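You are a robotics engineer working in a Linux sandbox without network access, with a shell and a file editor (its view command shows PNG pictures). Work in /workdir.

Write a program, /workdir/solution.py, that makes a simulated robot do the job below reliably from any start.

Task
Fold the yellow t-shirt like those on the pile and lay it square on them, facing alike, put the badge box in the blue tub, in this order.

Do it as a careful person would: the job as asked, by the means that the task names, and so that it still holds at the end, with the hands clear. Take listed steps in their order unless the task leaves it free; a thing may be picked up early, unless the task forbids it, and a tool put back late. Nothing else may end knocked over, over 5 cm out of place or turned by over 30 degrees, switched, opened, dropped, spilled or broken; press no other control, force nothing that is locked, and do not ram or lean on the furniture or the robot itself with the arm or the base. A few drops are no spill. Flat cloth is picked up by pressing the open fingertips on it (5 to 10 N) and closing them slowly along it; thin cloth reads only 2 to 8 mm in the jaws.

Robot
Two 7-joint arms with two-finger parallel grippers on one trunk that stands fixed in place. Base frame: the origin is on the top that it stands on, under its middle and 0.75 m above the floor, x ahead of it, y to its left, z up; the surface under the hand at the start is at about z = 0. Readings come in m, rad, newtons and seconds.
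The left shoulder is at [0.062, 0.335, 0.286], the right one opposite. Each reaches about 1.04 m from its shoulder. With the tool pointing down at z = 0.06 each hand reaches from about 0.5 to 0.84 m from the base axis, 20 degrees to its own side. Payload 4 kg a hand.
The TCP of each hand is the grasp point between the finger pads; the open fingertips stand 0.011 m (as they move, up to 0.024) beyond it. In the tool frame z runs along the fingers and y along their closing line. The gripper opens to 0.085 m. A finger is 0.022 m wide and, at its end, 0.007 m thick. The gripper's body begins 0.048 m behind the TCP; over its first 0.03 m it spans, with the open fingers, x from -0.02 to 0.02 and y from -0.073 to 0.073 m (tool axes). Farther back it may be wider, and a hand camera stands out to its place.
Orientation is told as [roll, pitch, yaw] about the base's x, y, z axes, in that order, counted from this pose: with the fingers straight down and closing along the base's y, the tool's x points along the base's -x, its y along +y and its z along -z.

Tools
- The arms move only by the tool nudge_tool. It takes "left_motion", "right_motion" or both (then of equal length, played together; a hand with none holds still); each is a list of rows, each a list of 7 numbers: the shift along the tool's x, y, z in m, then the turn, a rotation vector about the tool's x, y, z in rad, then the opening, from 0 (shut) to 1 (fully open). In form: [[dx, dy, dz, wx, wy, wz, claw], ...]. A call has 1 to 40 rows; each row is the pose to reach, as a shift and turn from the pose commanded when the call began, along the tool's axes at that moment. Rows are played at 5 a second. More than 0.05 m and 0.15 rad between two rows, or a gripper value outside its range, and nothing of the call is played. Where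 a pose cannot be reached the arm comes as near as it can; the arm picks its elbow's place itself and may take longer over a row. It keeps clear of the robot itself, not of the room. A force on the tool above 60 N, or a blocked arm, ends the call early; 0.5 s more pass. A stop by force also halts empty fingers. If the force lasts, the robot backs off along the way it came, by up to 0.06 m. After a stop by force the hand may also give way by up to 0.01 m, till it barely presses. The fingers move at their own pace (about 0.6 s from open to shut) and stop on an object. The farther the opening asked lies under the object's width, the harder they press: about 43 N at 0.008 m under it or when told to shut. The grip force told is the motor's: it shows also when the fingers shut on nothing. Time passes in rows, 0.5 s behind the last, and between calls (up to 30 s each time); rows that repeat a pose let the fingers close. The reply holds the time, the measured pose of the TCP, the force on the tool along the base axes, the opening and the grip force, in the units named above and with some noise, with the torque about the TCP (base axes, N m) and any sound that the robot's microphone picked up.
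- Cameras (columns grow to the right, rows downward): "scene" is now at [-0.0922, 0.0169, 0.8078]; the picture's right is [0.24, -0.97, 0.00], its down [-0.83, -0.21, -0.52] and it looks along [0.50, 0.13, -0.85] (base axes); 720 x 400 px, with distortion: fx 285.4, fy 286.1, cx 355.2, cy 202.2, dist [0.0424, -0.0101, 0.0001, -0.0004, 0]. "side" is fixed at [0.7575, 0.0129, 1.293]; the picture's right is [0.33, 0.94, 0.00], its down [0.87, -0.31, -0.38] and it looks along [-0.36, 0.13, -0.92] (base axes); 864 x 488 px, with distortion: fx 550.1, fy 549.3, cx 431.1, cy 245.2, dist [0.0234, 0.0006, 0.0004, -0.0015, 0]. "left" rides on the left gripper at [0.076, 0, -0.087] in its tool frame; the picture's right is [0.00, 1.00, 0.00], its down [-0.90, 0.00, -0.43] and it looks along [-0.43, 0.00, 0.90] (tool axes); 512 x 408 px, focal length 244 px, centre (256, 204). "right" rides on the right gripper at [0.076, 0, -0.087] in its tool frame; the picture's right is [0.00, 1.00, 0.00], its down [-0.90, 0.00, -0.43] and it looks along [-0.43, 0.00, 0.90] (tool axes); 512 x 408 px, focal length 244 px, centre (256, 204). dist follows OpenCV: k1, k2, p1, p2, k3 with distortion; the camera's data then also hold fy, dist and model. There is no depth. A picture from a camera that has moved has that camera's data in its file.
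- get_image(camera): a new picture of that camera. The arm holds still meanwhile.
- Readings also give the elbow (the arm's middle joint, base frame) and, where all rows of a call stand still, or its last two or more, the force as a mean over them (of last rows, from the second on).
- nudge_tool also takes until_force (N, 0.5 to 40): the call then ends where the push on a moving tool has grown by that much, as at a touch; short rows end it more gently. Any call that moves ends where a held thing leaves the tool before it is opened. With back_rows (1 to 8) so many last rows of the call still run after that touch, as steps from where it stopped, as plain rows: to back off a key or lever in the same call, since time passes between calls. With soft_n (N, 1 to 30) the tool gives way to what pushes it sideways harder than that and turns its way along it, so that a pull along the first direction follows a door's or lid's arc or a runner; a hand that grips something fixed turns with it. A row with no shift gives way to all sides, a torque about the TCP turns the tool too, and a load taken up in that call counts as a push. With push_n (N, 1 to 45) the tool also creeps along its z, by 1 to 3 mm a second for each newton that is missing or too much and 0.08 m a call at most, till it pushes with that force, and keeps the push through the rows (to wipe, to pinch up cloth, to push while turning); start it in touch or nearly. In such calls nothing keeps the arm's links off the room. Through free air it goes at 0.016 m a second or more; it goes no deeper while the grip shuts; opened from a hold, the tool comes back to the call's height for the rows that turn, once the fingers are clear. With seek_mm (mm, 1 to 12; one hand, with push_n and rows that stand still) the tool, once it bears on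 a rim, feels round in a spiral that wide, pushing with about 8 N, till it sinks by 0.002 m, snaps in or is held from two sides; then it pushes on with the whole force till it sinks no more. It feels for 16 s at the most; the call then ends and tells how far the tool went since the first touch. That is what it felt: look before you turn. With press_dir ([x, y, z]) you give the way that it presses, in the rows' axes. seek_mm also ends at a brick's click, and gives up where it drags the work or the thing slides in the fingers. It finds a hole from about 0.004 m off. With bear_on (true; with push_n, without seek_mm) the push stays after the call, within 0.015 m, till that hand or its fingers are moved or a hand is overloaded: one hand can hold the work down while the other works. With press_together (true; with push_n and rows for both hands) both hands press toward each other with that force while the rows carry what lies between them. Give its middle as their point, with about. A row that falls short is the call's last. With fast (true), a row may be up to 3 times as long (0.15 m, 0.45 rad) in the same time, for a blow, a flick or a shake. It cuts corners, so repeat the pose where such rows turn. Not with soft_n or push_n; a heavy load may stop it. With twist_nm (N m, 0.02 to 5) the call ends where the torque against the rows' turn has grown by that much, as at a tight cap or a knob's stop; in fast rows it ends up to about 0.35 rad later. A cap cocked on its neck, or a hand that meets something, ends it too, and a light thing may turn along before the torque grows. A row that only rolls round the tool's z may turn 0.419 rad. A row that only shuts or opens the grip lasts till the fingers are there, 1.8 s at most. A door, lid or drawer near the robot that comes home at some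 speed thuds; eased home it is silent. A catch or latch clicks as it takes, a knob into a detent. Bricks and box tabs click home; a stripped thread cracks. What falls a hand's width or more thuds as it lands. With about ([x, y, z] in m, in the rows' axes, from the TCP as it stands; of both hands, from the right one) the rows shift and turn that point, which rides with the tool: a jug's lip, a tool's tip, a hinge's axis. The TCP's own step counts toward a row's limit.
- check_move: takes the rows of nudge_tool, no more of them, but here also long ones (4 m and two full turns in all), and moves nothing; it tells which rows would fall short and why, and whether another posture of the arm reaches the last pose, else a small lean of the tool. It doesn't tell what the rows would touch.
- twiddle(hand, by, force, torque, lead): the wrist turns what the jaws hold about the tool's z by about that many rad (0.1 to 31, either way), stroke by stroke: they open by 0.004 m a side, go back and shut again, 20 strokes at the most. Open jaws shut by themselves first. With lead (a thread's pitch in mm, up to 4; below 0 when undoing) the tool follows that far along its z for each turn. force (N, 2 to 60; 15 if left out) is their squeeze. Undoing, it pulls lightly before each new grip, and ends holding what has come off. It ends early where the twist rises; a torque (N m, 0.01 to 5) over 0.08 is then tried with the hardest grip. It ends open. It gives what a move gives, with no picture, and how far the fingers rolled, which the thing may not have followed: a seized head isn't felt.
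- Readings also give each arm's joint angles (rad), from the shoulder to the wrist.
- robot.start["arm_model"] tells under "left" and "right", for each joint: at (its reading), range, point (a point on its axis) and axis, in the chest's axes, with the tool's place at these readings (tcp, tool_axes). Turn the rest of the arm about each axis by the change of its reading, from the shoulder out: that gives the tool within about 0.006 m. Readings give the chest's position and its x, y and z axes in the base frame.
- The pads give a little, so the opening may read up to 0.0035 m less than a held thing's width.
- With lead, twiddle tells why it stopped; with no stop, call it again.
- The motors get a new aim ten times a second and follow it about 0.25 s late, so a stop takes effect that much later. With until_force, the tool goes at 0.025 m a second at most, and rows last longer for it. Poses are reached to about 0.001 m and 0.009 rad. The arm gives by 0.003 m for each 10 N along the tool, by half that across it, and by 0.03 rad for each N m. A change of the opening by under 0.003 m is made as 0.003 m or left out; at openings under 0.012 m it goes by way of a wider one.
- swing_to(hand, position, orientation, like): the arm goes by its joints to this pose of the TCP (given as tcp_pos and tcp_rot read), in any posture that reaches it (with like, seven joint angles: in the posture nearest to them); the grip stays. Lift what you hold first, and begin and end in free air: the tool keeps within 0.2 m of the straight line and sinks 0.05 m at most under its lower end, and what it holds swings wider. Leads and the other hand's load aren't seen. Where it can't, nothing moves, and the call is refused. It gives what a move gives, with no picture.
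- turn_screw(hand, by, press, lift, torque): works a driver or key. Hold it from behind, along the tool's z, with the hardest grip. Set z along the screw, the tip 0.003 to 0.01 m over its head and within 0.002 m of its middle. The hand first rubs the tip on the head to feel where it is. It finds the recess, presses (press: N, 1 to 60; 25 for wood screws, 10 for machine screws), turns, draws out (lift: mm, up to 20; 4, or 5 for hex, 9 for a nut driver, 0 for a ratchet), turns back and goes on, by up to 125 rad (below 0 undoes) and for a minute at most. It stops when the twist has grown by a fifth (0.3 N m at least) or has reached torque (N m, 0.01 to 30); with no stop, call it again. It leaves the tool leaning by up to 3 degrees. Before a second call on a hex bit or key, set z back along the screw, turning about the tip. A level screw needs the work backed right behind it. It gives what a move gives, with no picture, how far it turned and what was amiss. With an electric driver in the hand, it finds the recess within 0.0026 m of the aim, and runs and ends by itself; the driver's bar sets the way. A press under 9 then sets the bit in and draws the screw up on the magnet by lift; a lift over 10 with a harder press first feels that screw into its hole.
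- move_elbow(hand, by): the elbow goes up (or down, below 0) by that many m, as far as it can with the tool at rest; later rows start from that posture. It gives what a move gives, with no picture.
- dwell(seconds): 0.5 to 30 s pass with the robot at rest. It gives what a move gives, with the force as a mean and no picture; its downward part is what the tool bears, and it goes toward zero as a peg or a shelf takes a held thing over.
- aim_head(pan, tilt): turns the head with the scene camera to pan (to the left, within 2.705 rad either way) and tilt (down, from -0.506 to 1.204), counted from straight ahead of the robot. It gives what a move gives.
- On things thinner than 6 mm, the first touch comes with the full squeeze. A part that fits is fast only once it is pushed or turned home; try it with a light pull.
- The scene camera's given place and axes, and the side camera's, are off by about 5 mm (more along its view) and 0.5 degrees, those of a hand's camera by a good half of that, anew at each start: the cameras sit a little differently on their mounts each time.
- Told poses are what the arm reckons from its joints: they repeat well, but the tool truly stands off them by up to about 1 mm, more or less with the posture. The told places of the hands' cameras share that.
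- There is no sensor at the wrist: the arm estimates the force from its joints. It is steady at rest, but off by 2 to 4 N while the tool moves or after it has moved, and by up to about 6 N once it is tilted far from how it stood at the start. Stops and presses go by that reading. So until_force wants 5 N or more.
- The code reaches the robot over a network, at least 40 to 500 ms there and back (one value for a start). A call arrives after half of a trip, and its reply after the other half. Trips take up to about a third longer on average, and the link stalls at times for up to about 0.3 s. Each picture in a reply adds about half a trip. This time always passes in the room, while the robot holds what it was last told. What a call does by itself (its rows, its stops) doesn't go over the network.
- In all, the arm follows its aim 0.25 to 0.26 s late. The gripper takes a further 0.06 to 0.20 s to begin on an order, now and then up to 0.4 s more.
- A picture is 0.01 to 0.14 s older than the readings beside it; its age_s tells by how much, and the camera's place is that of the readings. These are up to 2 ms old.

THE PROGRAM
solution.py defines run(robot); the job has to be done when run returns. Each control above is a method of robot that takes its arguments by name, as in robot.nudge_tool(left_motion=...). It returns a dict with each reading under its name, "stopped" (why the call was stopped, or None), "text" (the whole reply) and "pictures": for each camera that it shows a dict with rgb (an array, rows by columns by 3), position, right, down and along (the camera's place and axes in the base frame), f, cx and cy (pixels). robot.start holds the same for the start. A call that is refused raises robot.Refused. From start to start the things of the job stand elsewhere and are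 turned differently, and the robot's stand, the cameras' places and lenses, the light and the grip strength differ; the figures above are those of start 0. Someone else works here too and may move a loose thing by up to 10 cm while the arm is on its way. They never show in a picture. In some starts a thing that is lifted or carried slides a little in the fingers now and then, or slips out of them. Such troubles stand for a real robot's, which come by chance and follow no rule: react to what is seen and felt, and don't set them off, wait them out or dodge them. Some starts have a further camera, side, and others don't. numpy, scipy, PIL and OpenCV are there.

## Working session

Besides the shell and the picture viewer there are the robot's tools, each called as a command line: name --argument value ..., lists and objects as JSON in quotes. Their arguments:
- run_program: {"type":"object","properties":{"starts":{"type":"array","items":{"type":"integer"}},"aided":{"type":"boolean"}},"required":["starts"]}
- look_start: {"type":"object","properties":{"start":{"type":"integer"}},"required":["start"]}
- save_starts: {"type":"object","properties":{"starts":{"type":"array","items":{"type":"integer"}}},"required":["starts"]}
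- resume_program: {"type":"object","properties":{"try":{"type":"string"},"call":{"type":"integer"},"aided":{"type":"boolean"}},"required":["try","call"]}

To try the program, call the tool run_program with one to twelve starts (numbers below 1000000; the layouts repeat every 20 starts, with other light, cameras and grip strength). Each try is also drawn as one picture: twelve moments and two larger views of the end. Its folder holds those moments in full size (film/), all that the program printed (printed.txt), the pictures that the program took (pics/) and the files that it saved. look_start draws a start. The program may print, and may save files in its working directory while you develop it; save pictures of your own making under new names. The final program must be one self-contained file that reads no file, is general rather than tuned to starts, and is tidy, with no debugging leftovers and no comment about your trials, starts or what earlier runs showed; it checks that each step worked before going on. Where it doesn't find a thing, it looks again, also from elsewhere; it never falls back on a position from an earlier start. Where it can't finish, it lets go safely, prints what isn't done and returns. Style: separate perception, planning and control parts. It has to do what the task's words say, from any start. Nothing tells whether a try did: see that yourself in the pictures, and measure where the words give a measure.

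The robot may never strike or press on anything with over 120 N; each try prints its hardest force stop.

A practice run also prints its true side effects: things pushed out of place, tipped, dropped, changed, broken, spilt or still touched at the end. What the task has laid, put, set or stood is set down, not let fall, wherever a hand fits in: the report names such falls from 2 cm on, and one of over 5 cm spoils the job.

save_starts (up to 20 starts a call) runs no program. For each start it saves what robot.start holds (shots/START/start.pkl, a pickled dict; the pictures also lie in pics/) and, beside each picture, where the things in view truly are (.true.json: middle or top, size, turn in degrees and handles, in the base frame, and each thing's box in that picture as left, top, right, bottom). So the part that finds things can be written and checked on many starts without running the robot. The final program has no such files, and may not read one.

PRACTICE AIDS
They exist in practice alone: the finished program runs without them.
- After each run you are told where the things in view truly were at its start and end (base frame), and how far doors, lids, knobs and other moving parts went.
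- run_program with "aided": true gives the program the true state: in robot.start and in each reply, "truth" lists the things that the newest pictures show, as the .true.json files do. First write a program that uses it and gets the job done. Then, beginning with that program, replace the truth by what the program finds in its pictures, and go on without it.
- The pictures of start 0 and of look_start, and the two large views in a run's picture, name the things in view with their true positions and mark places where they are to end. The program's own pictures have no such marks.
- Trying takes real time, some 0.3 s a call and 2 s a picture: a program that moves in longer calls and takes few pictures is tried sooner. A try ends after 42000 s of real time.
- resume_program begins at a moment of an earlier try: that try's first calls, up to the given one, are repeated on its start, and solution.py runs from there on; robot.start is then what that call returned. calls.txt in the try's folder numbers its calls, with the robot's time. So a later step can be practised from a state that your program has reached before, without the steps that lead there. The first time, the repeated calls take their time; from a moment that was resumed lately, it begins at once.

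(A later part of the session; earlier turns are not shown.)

View /workdir/sim/v.png

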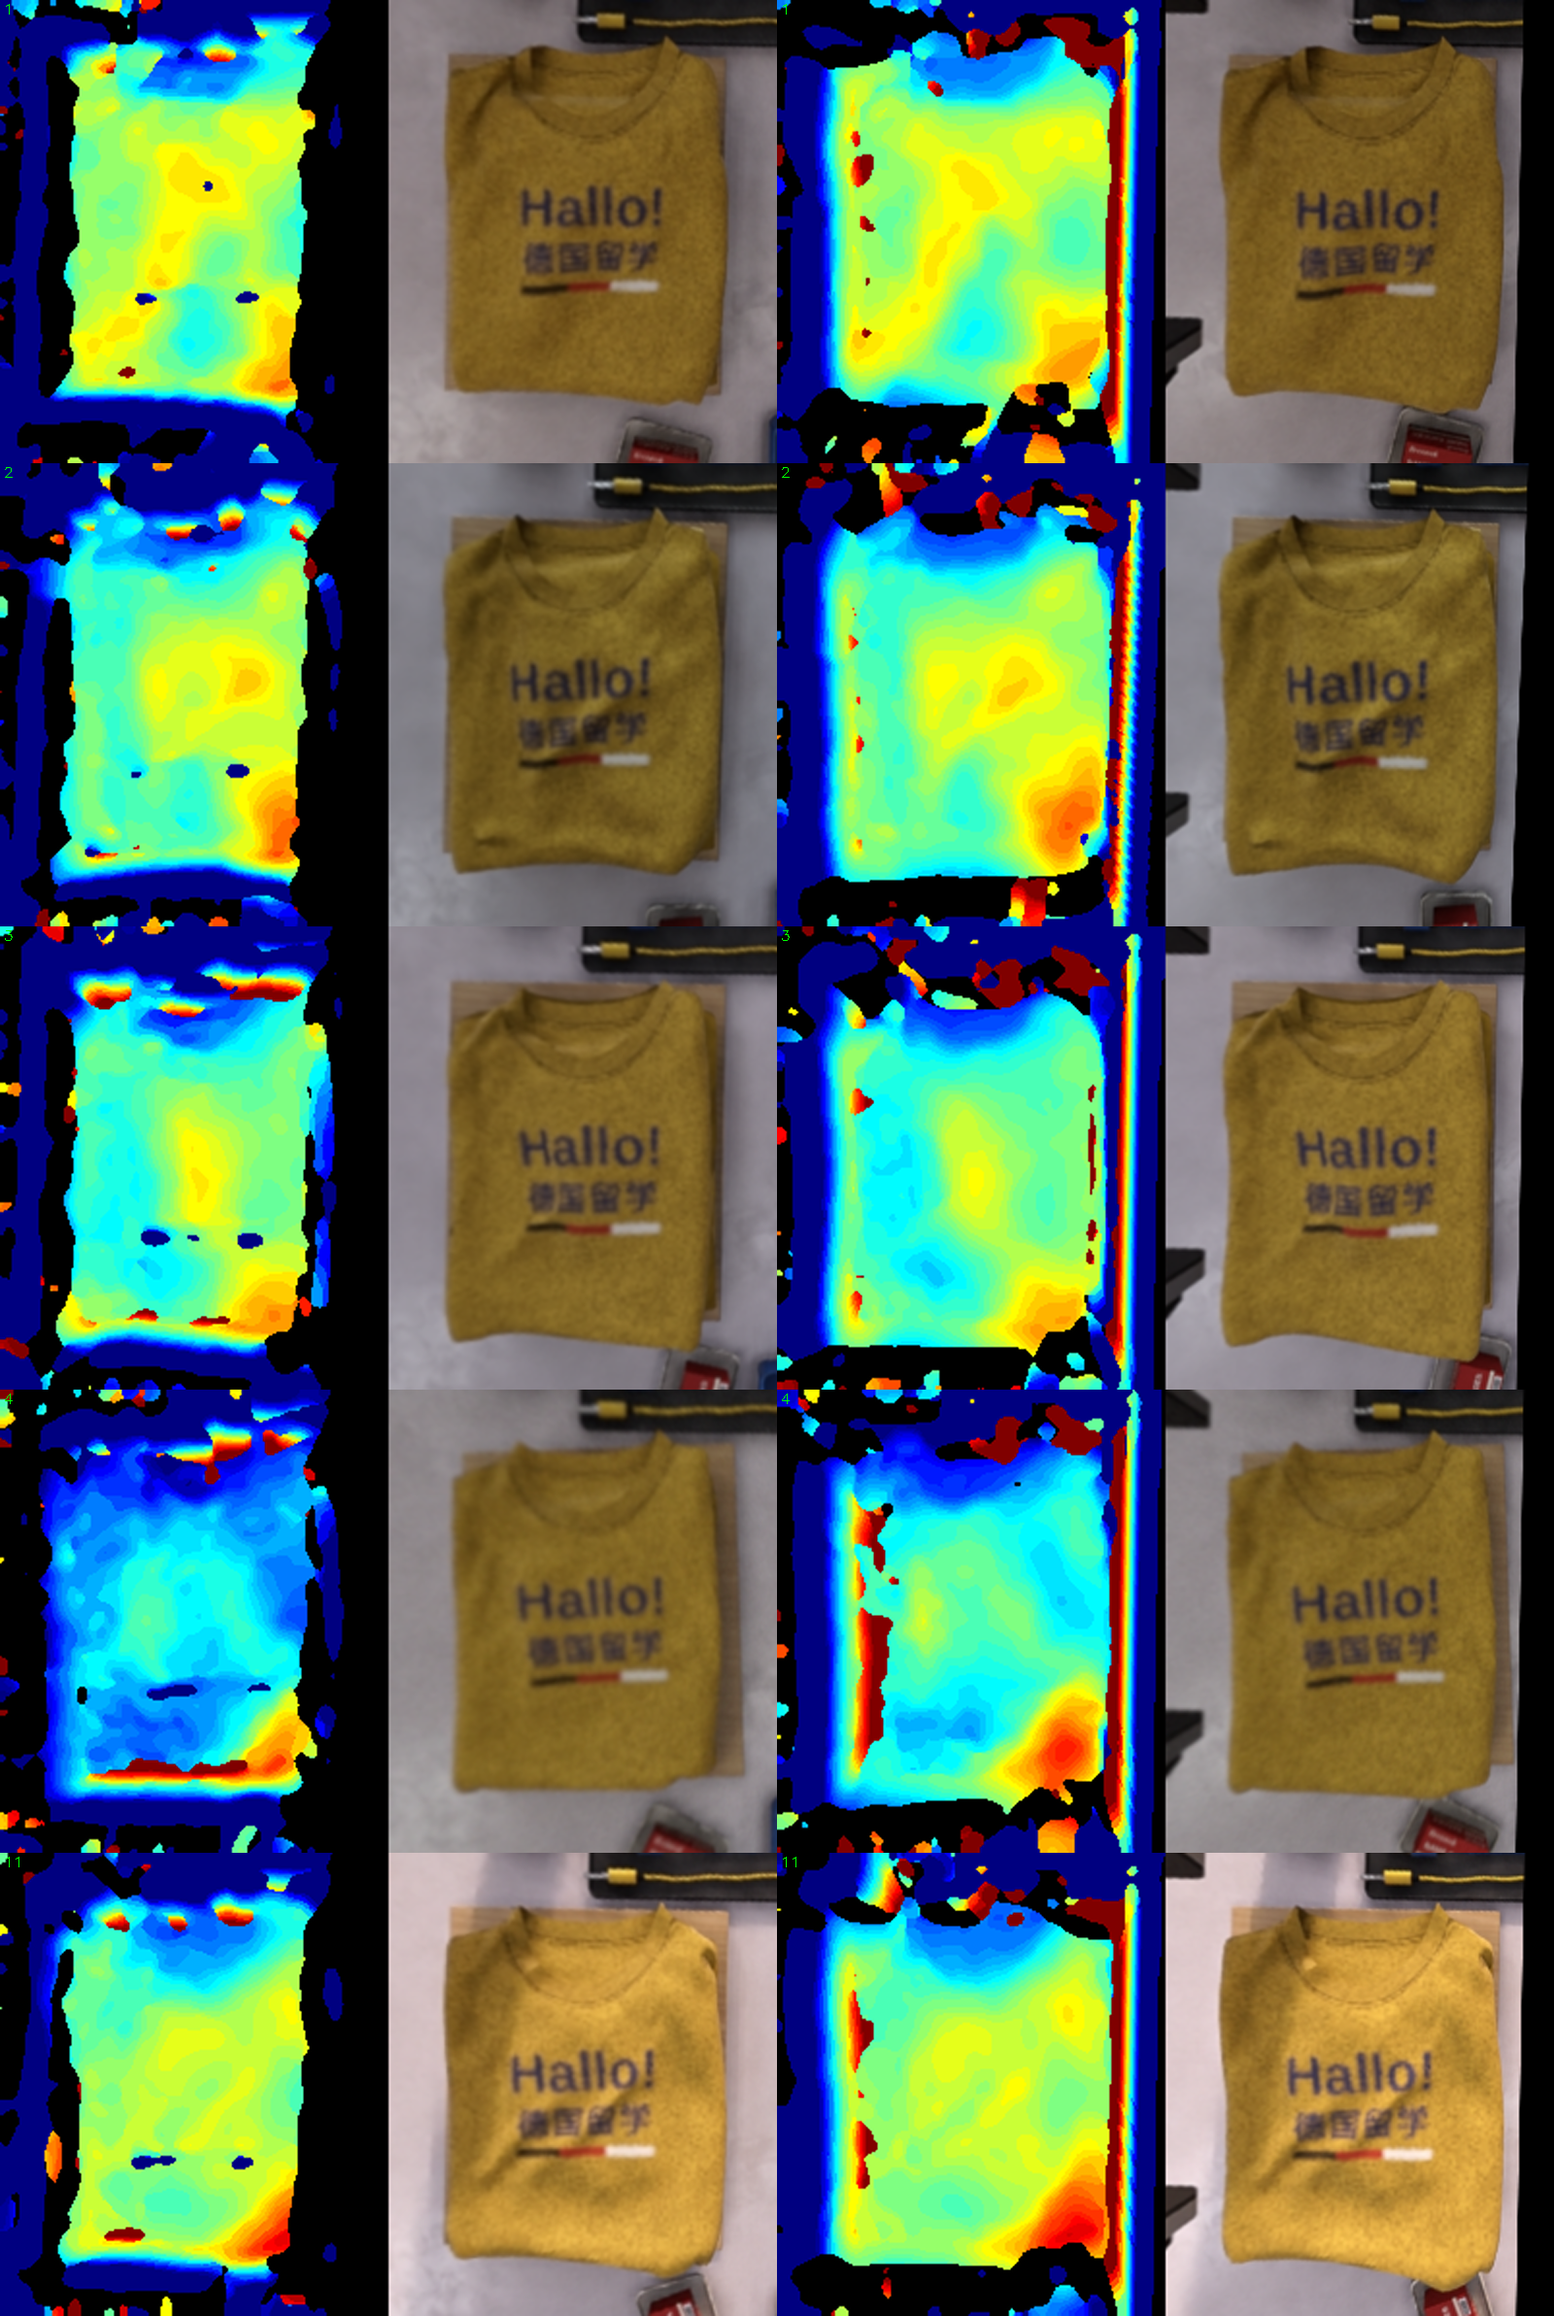

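```bash
cd /workdir; wc -l src/*.py; cat build.sh; ls dev runs keep
```

```text
  138 src/a_head.py
  366 src/b_perception.py
  234 src/c_planning.py
  204 src/d_control.py
  214 src/e_desk.py
  319 src/f_shirt.py
 1475 total
#!/bin/bash
# build.sh            -> final solution.py
# build.sh MIN file   -> dev build with watchdog
cd /workdir
if [ $# -eq 0 ]; then cat src/?_*.py > solution.py
else m=$1; shift; { cat src/?_*.py; echo; echo "DEADLINE = $(( $(date +%s) + m*60 ))"; cat dev/tail.py "$@"; } > solution.py; fi
python3 -m py_compile solution.py && echo built $(date) $(wc -l < solution.py)
dev:
an1.py
an10.py
an11.py
an12.py
an2.py
an3.py
an4.py
an5.py
an6.py
an7.py
an8.py
an9.py
b1.py
b2.py
base.py
c1.py
col.py
d1.py
d2.py
d3.py
e2.py
e3.py
flap.py
geo.py
hm.py
kin.py
m1.py
m_left0.png
m_left1.png
m_scene0.png
m_scene1.png
m_side0.png
m_side1.png
mk.sh
mock.py
mont.py
ortho.py
p1.py
p2.py
p3.py
per.py
pick.py
q1.py
q2.py
q3.py
q4.py
q5.py
q6.py
q7.py
real.py
st1.py
st2.py
st3.py
st4.py
t1.py
tail.py
tr.py
trace.py
v.png
v2.png
v2.py
v3.py

keep:
014_start5
014_start6
014_start7
014_start8
014_start9
015_start0
015_start1
015_start11
015_start2
015_start3
015_start4

runs:
003_start0
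004_start0
004_start1
004_start10
004_start11
004_start2
004_start3
004_start4
004_start5
004_start6
004_start7
004_start8
004_start9
005_start0
005_start1
005_start2
005_start3
006_start0
006_start1
006_start10
006_start11
006_start2
006_start3
006_start4
006_start5
006_start6
006_start7
006_start8
006_start9
007_start0
007_start1
007_start2
008_start0
008_start1
008_start2
008_start4
008_start7
009_start0
010_start1
010_start2
011_start0
011_start1
011_start2
012_start12
012_start13
012_start14
012_start15
012_start16
013_start17
013_start18
013_start19
013_start2
013_start3
014_start5
014_start6
014_start7
014_start8
014_start9
015_start0
015_start1
015_start11
015_start2
015_start3
015_start4
```

```bash
cd /workdir; cat src/a_head.py src/b_perception.py
```

```text
"""Fold the yellow t-shirt onto the pile, then put the badge box in the blue tub.

The shirt is lifted and regripped by its lowest point until it hangs from two opposite corners. It
is laid out flat with the print up, and its lower half is folded under. Then it is pinched along one
side fold and let down on the pile in a zigzag, which tucks both sides under. The basket, the pile's
board and the box's tray are slid aside as far as the work needs, and slid back afterwards.

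Lengths are in m and angles in degrees, in the base frame, unless said otherwise.
"""
import cv2
import numpy as np
from scipy import ndimage
from scipy.optimize import least_squares, minimize
from scipy.spatial.transform import Rotation

# ================================================================ what is known beforehand

HANDS = ('left', 'right')
OTHER = {'left': 'right', 'right': 'left'}
SIDE = {'left': 1, 'right': -1}
SHOULDER = {hand: np.array([0.06, 0.33 * SIDE[hand], 0.286]) for hand in HANDS}
HEAD = np.array([-0.16, 0.0, 0.875])
FINGERS_DOWN = np.diag([-1.0, 1.0, -1.0])
OPEN = 0.085
FINGER_WIDTH = 0.022
TIP = 0.024                     # shut fingertips beyond the TCP
CAMERA = np.array([0.076, 0.0, -0.111])     # a hand's camera in the tool's axes, from the fingertips
SIGHT = np.array([-0.2, 0.0, 1.0])          # the middle of what it sees past the fingers
UPPER_ARM, FOREARM, WRIST_TO_TIP = 0.421, 0.314, 0.334
WRIST_REACH = (0.30, 0.705)     # easy distances from shoulder to wrist
WRIST_BEND, WRIST_ROLL = 103.0, 150.0
ROW_TIME = 0.2

TABLE = np.array([[0.0, -0.44], [0.74, 0.92]])      # nearest right and farthest left corner
BASKET = (0.31, 0.24, 0.06)
BOARD = (0.39, 0.32, 0.006)     # under the pile
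BOX = (0.075, 0.05, 0.03)
TRAY = (0.105, 0.085, 0.009)
TUB = (0.15, 0.11, 0.035)
FLOOR_THICKNESS = 0.004         # of the tray and the tub

# Points of the flat shirt are (u, v): u from the middle outward, v from the neck downward.
TOP_EDGE = np.array([(0.0, 0.02), (0.04, 0.016), (0.077, 0.001), (0.092, 0.013), (0.212, 0.063), (0.374, 0.17)])
HALF_SPAN, HALF_WIDTH, SHIRT_LENGTH = 0.374, 0.235, 0.68
PRINT_ZONE = np.array([[-0.1, 0.11], [0.1, 0.3]])


class Trouble(Exception):
    """A step did not work out."""


def persist(step, recover, tries=3):
    """Do a step; after trouble, recover and try it again."""
    for tries_left in reversed(range(tries)):
        try:
            return step()
        except Trouble as trouble:
            recover()
            if not tries_left:
                raise
            print(f'Trying again: {trouble}.')


# ================================================================ geometry

def norm(vector):
    return float(np.linalg.norm(vector))


def unit(vector):
    return np.asarray(vector, float) / (norm(vector) + 1e-12)


def heading(vector):
    return float(np.degrees(np.arctan2(vector[1], vector[0])))


def direction(angle):
    return np.array([np.cos(np.radians(angle)), np.sin(np.radians(angle))])


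def wrap(angle, period=360.0):
    return (angle + period / 2) % period - period / 2


def at_height(points, z):
    points = np.asarray(points, float)[..., :2]
    return np.concatenate([points, np.full(points.shape[:-1] + (1,), float(z))], -1)


def grid(low, high, cell):
    """Points of a plane, indexed by their first and then their second coordinate."""
    return np.stack(np.meshgrid(*(np.arange(a, b, cell) for a, b in zip(low, high)), indexing='ij'), -1)


class Place:
    """A flat thing's own axes on the table: the first points to `angle`, the second to its left."""

    def __init__(self, x, y, angle):
        self.origin = np.array([x, y], float)
        self.angle = float(angle)
        self.axes = np.array([direction(angle), direction(angle + 90)])

    def world(self, points):
        return self.origin + np.asarray(points, float) @ self.axes

    def local(self, points):
        return (np.asarray(points, float)[..., :2] - self.origin) @ self.axes.T


class Block(Place):
    """An upright box-shaped thing."""

    def __init__(self, x, y, angle, size, foot=0.0):
        super().__init__(x, y, angle)
        self.size = np.array(size, float)
        self.foot, self.top = foot, foot + size[2]

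    def corners(self, margin=0.0):
        return self.world(np.array([(1, 1), (-1, 1), (-1, -1), (1, -1)]) * (self.size[:2] / 2 + margin))

    def vertices(self):
        return np.vstack([at_height(self.corners(), z) for z in (self.foot, self.top)])

    def covers(self, points, margin=0.0):
        return (abs(self.local(points)) < self.size[:2] / 2 + margin).all(-1)


def collar_place(pile):
    """The (u, v) axes of the pile's topmost shirt."""
    return Place(*pile.world((-pile.size[0] / 2, 0)), pile.angle - 90)


def top_edge(u):
    """The points of the shirt's neckline and shoulders at some u."""
    return np.stack([u, np.interp(np.abs(u), *TOP_EDGE.T)], -1)


# ================================================================ perception

CELL = 0.002
FOLDED_HEIGHT = 0.022           # of the fresh shirt above the pile
CREASE_SLOPE = 22.0             # of the logarithm of brightness, per m
EDGE_DROP = 0.014               # the rounded edges of a folded shirt lie this far under its top


def yellowness(rgb):
    r, g, b = np.moveaxis(rgb, -1, 0)
    return (np.minimum(r, g) - b) / (np.maximum(r, g) + 10) * (g < 1.1 * r)


def is_yellow(rgb):
    return yellowness(rgb) > 0.3


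def inkiness(rgb):
    """From 0 on plain yellow cloth to 1 on its print."""
    yellow = yellowness(rgb)
    return np.clip(1.3 - 1.5 * yellow / np.median(yellow[yellow > 0.3]), 0, 1) if (yellow > 0.3).any() else 0 * yellow


def is_red(rgb):
    r, g, b = np.moveaxis(rgb, -1, 0)
    return (r > 1.7 * g + 8) & (r > 1.6 * b + 8) & (g - b < 0.3 * (r - b))


def is_blue(rgb):
    r, g, b = np.moveaxis(rgb, -1, 0)
    return (b > 1.6 * r + 5) & (b > 1.15 * g)


def largest_patch(mask, least=1):
    """The largest connected patch of a mask; empty if it has fewer than `least` cells."""
    labels, count = ndimage.label(mask)
    sizes = np.bincount(labels.ravel(), minlength=2)[1:]
    return labels == (1 + sizes.argmax() if count and sizes.max() >= least else -1)


class View:
    """A picture with its camera. `clear` tells the pixels that no limb hides.

    For a camera on a hand, `gap` is the opening of that hand's fingers.
    """

    def __init__(self, picture, limbs, gap=None):
        self.on_hand = gap is not None
        self.rgb = cv2.GaussianBlur(np.asarray(picture['rgb'], np.float32), (0, 0), 0.7)
        self.position = np.array(picture['position'], float)
        self.axes = np.array([picture['right'], picture['down'], picture['along']], float)
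        self.focal = np.array([picture['f'], picture.get('fy', picture['f'])], float)
        self.centre = np.array([picture['cx'], picture['cy']], float)
        self.distortion = np.array(picture.get('dist', np.zeros(5)), float)
        height, width = self.rgb.shape[:2]
        pixels = np.dstack(np.meshgrid(np.arange(1.5, width, 4), np.arange(1.5, height, 4)))
        flat = cv2.undistortPoints(((pixels - self.centre) / self.focal).reshape(-1, 1, 2), np.eye(3), self.distortion)
        across, down = np.moveaxis(flat.reshape(pixels.shape), -1, 0)
        rays = np.dstack([across, down, np.ones_like(down)]) @ self.axes
        rays /= np.linalg.norm(rays, axis=-1, keepdims=True)
        hidden = np.zeros(down.shape, bool)
        if self.on_hand:
            hidden = (down > 0.115) & ((abs(across) > 3.6 * gap - 0.03) | (down > 0.5))
        for a, b, radius in limbs:
            for offset in np.linspace(a, b, 12) - self.position:
                hidden |= rays @ offset > np.sqrt(max(offset @ offset - radius ** 2, 0))
        self.clear = cv2.resize(np.uint8(~hidden), (width, height), interpolation=cv2.INTER_NEAREST)

    def project(self, points):
        local = (np.asarray(points, float) - self.position) @ self.axes.T
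        x, y = np.moveaxis(np.clip(local[..., :2] / np.maximum(local[..., 2:], 1e-6), -20, 20), -1, 0)
        k1, k2, p1, p2, k3 = self.distortion
        square = np.minimum(x * x + y * y, 3.5)
        gain = 1 + square * (k1 + square * (k2 + square * k3))
        return np.stack([x * gain + 2 * p1 * x * y + p2 * (square + 2 * x * x),
                         y * gain + 2 * p2 * x * y + p1 * (square + 2 * y * y)], -1) * self.focal + self.centre

    def sample(self, points, image=None):
        """The picture's colours, or another image's values, at a two-dimensional array of points."""
        pixels = self.project(points).astype(np.float32)
        return cv2.remap(self.rgb if image is None else image, pixels, None, cv2.INTER_LINEAR)

    def sees(self, points):
        return self.sample(points, self.clear.astype(np.float32)) > 0.99

    def without(self, block):
        """The picture with a block blacked out."""
        corners = block.corners(0.012)
        rim = np.linspace(corners, np.roll(corners, 1, 0), 20).reshape(-1, 2)
        points = np.vstack([at_height(rim, z) for z in (block.foot, block.top + 0.012)])
        points = points[(points - self.position) @ self.axes[2] > 0.05]
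        if len(points) < 3:
            return self.rgb
        hull = cv2.convexHull(np.rint(self.project(points)).astype(np.int32))
        return cv2.fillPoly(self.rgb.copy(), [hull], (0, 0, 0))


# ---------------------------------------------------------------- rigid things

def find_block(view, colour, size, foot, zone):
    """Fit a block's silhouette to the largest patch of a colour within a zone of the table, or None."""
    points = grid(*zone, CELL)
    tops = at_height(points, foot + size[2])
    coloured = colour(view.sample(tops)) & view.sees(tops)
    closed = ndimage.binary_fill_holes(ndimage.binary_closing(np.pad(coloured, 6), iterations=5))[6:-6, 6:-6]
    patch = largest_patch(ndimage.binary_opening(closed, iterations=5), 0.3 * size[0] * size[1] / CELL ** 2)
    if not patch.any():
        return None
    patch = ndimage.binary_dilation(patch, iterations=3) & coloured
    hull = cv2.convexHull(points[patch].astype(np.float32))[:, 0]
    normals = direction(np.arange(0, 360, 5)).T
    extents = (hull @ normals.T).max(0) + CELL / 2

    def misfit(p):
        rays = Block(*p[:3], size, foot).vertices() - view.position
        seen = view.position[:2] + rays[:, :2] * (foot + size[2] - view.position[2]) / rays[:, 2:]
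        return (seen @ normals.T).max(0) - p[3] - extents     # p[3] allows for blur and round corners

    best = min((least_squares(misfit, [*hull.mean(0), angle, 0], loss='soft_l1', f_scale=0.002, x_scale='jac')
                for angle in (-60, 0, 60)), key=lambda result: result.cost)
    found = Block(*best.x[:2], wrap(best.x[2], 180), size, foot)
    whole = view.sees(at_height(found.corners(0.004), found.top)[None]).all()
    return found if whole and np.median(abs(best.fun)) < 0.004 and abs(best.x[3]) < 0.09 * size[0] else None


def find_rim(view, size, near, reach, angles):
    """The rectangular rim near a point along which the picture gets darker inward, or None."""
    cell = 0.003 if size[0] > 0.2 else 0.0015
    extent = reach + norm(size[:2]) / 2 + 0.01
    points = at_height(grid(near - extent, near + extent, cell), size[2])
    shade = np.log(view.sample(points).max(-1) + 10)
    slopes = [ndimage.gaussian_filter(shade, 1.0, order=order) for order in ((1, 0), (0, 1))]
    usable = ndimage.binary_erosion(view.sees(points), iterations=3) & ~ndimage.binary_dilation(
        is_red(view.sample(points)) | is_yellow(view.sample(points)), iterations=3)
    steps = np.arange(-reach, reach + 1e-9, cell)
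    first = int(round((extent - reach) / cell))
    best = (0.0, None)
    for angle in angles:
        corners = Block(0, 0, angle, size).corners(-cell)
        scores = []
        for a, b in zip(corners, np.roll(corners, -1, 0)):
            outward = unit(a + b)
            slope = (slopes[0] * outward[0] + slopes[1] * outward[1]) * usable
            edge = np.maximum(slope / (abs(slope) + 0.06), -0.1)
            cells = np.rint(np.linspace(0.88 * a + 0.12 * b, 0.12 * a + 0.88 * b, 20) / cell).astype(int) + first
            scores.append(np.mean([edge[i:i + len(steps), j:j + len(steps)] for i, j in cells], 0))
        score = np.mean(scores, 0)
        i, j = np.unravel_index(score.argmax(), score.shape)
        if score[i, j] > best[0]:
            best = (score[i, j], Block(near[0] + steps[i], near[1] + steps[j], angle, size))
    return best[1] if best[0] > 0.3 else None


def find_pile(view, zone, top):
    """The rectangle round the folded shirts, with its first axis from the collar to the fold, or None."""
    points = grid(*zone, CELL)
    edges = at_height(points, top - EDGE_DROP)
    yellow = ndimage.binary_opening(is_yellow(view.sample(edges)) & view.sees(edges), iterations=3)
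    patch = ndimage.binary_fill_holes(largest_patch(yellow, 0.04 / CELL ** 2))
    if not patch.any():
        return None
    centre, sides, angle = cv2.minAreaRect(points[patch].astype(np.float32))
    pile = Block(*centre, angle + 90 * (sides[1] > sides[0]), (max(sides) + CELL, min(sides) + CELL, top))
    whole = view.sees(at_height(pile.corners(0.004), top - EDGE_DROP)[None]).all()
    marks = find_marks(view, pile)
    if not whole or marks is None or patch.sum() * CELL ** 2 < 0.8 * sides[0] * sides[1]:
        return None
    lettering, stripe = pile.local(marks)
    return Block(*centre, wrap(pile.angle + 180 * (stripe[0] < lettering[0])), pile.size)


def find_marks(view, pile):
    """The middles of the topmost print and of the red stripe under its lettering, or None."""
    points = pile.world(grid(-0.36 * pile.size[:2], 0.36 * pile.size[:2], CELL))
    colours = view.sample(at_height(points, pile.top))
    ink = ndimage.binary_opening(~is_yellow(colours))
    stripe = largest_patch(colours[..., 0] > 1.9 * colours[..., 1], 10)
    return np.array([points[ink].mean(0), points[stripe].mean(0)]) if ink.any() and stripe.any() else None


def read_print(view, pile):
    """The ink on the pile's topmost shirt, over the cells of PRINT_ZONE."""
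    return inkiness(view.sample(at_height(collar_place(pile).world(grid(*PRINT_ZONE, CELL)), pile.top)))


# ---------------------------------------------------------------- the hanging shirt

def hanging_cloth(view, grip, pile):
    """The points that look like cloth on the upright plane through a grip that faces the camera."""
    across = direction(heading(grip - view.position) + 90)
    plane = grid((-0.25, 0.04), (0.25, grip[2]), 0.003)
    points = np.dstack([grip[:2] + plane[..., :1] * across, plane[..., 1]])
    return points[largest_patch(ndimage.binary_opening(is_yellow(view.sample(points, view.without(pile)))), 60)]


def lowest_part(cloth, rise):
    """The middle of the lowest lobe of hanging cloth, `rise` above its end."""
    end = cloth[cloth[:, 2] < cloth[:, 2].min() + 0.004].mean(0)
    level = cloth[abs(cloth[:, 2] - end[2] - rise) < 0.004]
    apart = np.linalg.norm(level - end, axis=1)
    return level[apart < apart.min() + 0.012].mean(0)


def hanging_tip(level_view, head_view, grip, pile, rise, depth):
    """Where to grip the lowest lobe, `rise` above its end, or None.

    A level view gives the line to it and the head a stretch of that line. The point of this stretch
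    is taken that is nearest to `depth` beyond the plumb line of the grip.
    """
    cloth = hanging_cloth(level_view, grip, pile)
    if not len(cloth):
        return None
    spot = lowest_part(cloth, rise)
    sight = unit(spot - level_view.position)
    depths = np.arange(-0.14, 0.14, 0.002)
    colours = head_view.without(pile)
    for slack in (0.0, 0.01, 0.025):
        hits = is_yellow(head_view.sample(spot + np.outer(depths, sight)[None] + (0, 0, slack), colours))
        stretch = depths[largest_patch(hits[0], 4)]
        if len(stretch):
            margin = min(0.024, np.ptp(stretch) / 2)
            return spot + sight * np.clip(depth, stretch[0] + margin, stretch[-1] - margin)
    return None


# ---------------------------------------------------------------- the lying shirt

class Cloth:
    """The shirt as seen from above, each spot taken from the best view of it; `pile` is left out."""

    def __init__(self, views, pile, height=0.004):
        self.points = grid(*TABLE, CELL)
        points = at_height(self.points, height)
        colours = np.zeros(points.shape, np.float32)
        coarseness = np.full(points.shape[:2], np.inf)
        for view in views:
            distance = np.linalg.norm(points - view.position, axis=-1) * (1 if view.on_hand else 10)
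            better = view.sees(points) & (distance < coarseness)
            colours[better] = view.sample(points, view.without(pile) if pile else None)[better]
            coarseness[better] = distance[better]
        self.seen = np.isfinite(coarseness)
        yellow = ndimage.binary_opening(is_yellow(colours), iterations=2)
        self.mask = ndimage.binary_fill_holes(largest_patch(yellow, 0.004 / CELL ** 2))
        self.area = self.mask.sum() * CELL ** 2
        bare = np.pad(self.seen & ~self.mask, 1)
        self.outside_by = CELL * (ndimage.distance_transform_edt(~self.mask)
                                  - ndimage.distance_transform_edt(~bare)[1:-1, 1:-1])
        self.ink = np.float32(inkiness(colours) * (self.mask & self.seen & (self.outside_by < -0.01)))

    @staticmethod
    def _read(layer, points):
        cells = (np.atleast_2d(points) - TABLE[0]) / CELL
        return ndimage.map_coordinates(layer, np.moveaxis(cells, -1, 0), output=float, order=1, mode='nearest')

    def distance(self, points):
        """How far points lie outside the cloth; negative on it."""
        return self._read(self.outside_by, points)

    def shows_ink(self):
        return self.ink.sum() * CELL ** 2 > 0.001

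    def thickest_spot(self):
        return self.points.reshape(-1, 2)[ndimage.distance_transform_edt(self.mask).argmax()]

    def edge(self, point, outward, reach=0.06):
        """Where the cloth ends on the way outward through a point."""
        line = point + np.outer(np.arange(reach, -reach, -0.001), outward)
        return line[np.argmax(np.r_[self.distance(line)[:-1] < 0, True])]

    def find_neck(self):
        """The shirt's place by the outline of its neck and shoulders, or None."""
        line = top_edge(np.linspace(-0.13, 0.13, 27))

        def misfits(origins, angle):
            on, under = (origins[..., None, :] + Place(0, 0, angle).world(part - top_edge(0.0))
                         for part in (line, line[::3] + (0, 0.03)))
            return np.concatenate([self.distance(on), np.maximum(self.distance(under) + 0.015, 0),
                                   0.02 * (1 - self._read(self.seen.view(np.uint8), on))], -1)

        rim = self.points[self.mask & (self.outside_by > -1.5 * CELL)][::2]
        if not len(rim):
            return None
        angles = np.arange(0, 360, 5)
        costs = np.array([np.linalg.norm(misfits(rim, angle), axis=-1) for angle in angles])
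        best = min((least_squares(lambda p: misfits(p[:2], p[2]), [*rim[costs[i].argmin()], angles[i]],
                                  x_scale=(1, 1, 500)) for i in costs.min(1).argsort()[:8]), key=lambda fit: fit.cost)
        self.neck_misfit = norm(best.fun) / np.sqrt(len(line))
        return Place(*Place(*best.x).world(-top_edge(0.0)), wrap(best.x[2])) if self.neck_misfit < 0.0035 else None

    def find_hem(self):
        """The shirt's place by its hem, which is the cloth's far end, or None."""
        points = self.points[self.mask]
        if not len(points):
            return None
        left, right = (points[(points @ direction(angle)).argmax()] for angle in (45, -45))
        if not 0.8 < norm(right - left) / (2 * HALF_WIDTH) < 1.1:
            return None
        rough = Place(*(left + right) / 2, heading(right - left))
        left, right = (self.edge(rough.world((u, 0)), rough.axes[1], 0.04) for u in (-0.17, 0.17))
        hem = Place(*(left + right) / 2, heading(right - left))
        return Place(*hem.world((0, -SHIRT_LENGTH)), hem.angle) if abs(wrap(hem.angle + 90)) < 25 else None

    def find_print(self, ink):
        """The shirt's place by its print, whose ink is given, or None."""
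        middle = PRINT_ZONE.mean(0)
        cells = grid(*PRINT_ZONE, CELL) - middle
        centred = np.float32(ink - ink.mean())

        def peak(angle):
            turn = cv2.getRotationMatrix2D(tuple((np.array(ink.shape[::-1]) - 1) / 2), float(angle), 1.0)
            scores = cv2.filter2D(self.ink, -1, cv2.warpAffine(centred, turn, ink.shape[::-1]))
            return scores.max(), *self.points.reshape(-1, 2)[scores.argmax()], angle

        def unlikeness(p):
            seen = self._read(self.ink, Place(*p).world(cells))
            return 1 - unit((seen - seen.mean()).ravel()) @ unit(centred.ravel())

        start = np.array(max(map(peak, range(0, 360, 8)))[1:])
        best = minimize(unlikeness, start, method='Nelder-Mead',
                        options={'initial_simplex': start + np.vstack([np.zeros(3), np.diag([0.004, 0.004, 3])]),
                                 'xatol': 0.1, 'fatol': 1e-4})
        self.print_misfit = best.fun
        return Place(*Place(*best.x).world(-middle), wrap(best.x[2])) if best.fun < 0.5 else None


def fold_misfits(cloth, place, length):
    """By how much the cloth reaches beyond the line of the cross fold, on both sides of the chest."""
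    return np.array([place.local(cloth.edge(place.world((u, length)), place.axes[1], 0.1))[1] - length
                     for u in (-0.12, 0.12)])


def creased_area(view, place, height):
    """The area of the chest and the collar that shows a crease or an edge."""
    cells = grid((-0.122, 0.0), (0.122, 0.335), CELL)
    u, v = np.moveaxis(cells, -1, 0)
    plain = (v > top_edge(u)[..., 1] + 0.022) & ((v < 0.125) | (v > 0.28) | (abs(u) > 0.088))
    colours = view.sample(at_height(place.world(cells), height))
    slope = ndimage.gaussian_gradient_magnitude(np.log(colours[..., :2].sum(-1) + 10), 2) / CELL
    return (plain & (slope > CREASE_SLOPE)).sum() * CELL ** 2


def is_halved(view, cloth, place, pile):
    """Whether the shirt lies with its chest flat and its cross fold where the pile's shirts have theirs."""
    length = pile.size[0]
    chest = place.world(grid((-0.15, 0.055), (0.15, length - 0.03), 0.01))
    misfits = fold_misfits(cloth, place, length)
    return (abs(misfits + 0.003).max() < 0.021 and np.ptp(misfits) < 0.022 and abs(wrap(place.angle)) < 25
            and (cloth.distance(chest) < 0).mean() > 0.98 and creased_area(view, place, 0.004) < 0.0015)


def overhangs(cloth, pile):
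    """How far the cloth reaches beyond the pile's fold and beyond its sides, at spots along each of them."""
    target, (length, width) = collar_place(pile), pile.size[:2]
    edges = [((-width / 2 + 0.03, length), (width / 2 - 0.03, length), target.axes[1]),
             *(((side * width / 2, 0.08), (side * width / 2, length - 0.04), side * target.axes[0]) for side in (1, -1))]
    return np.array([[(cloth.edge(spot, outward) - spot) @ outward for spot in target.world(np.linspace(a, b, 20))]
                     for a, b, outward in edges])


def lies_square(view, cloth, place, pile):
    """Whether the shirt on the pile is smooth, has its print over the pile's and its edges along the pile's."""
    target, middle = collar_place(pile), PRINT_ZONE.mean(0)
    offset = abs(target.local(place.world(middle)) - middle).max()
    beyond = overhangs(cloth, pile)
    return (offset < 0.018 and abs(wrap(place.angle - target.angle)) < 6 and abs(beyond).max() < 0.021
            and np.ptp(beyond, axis=1).max() < 0.02 and creased_area(view, place, pile.top + FOLDED_HEIGHT / 2) < 0.0006)
```

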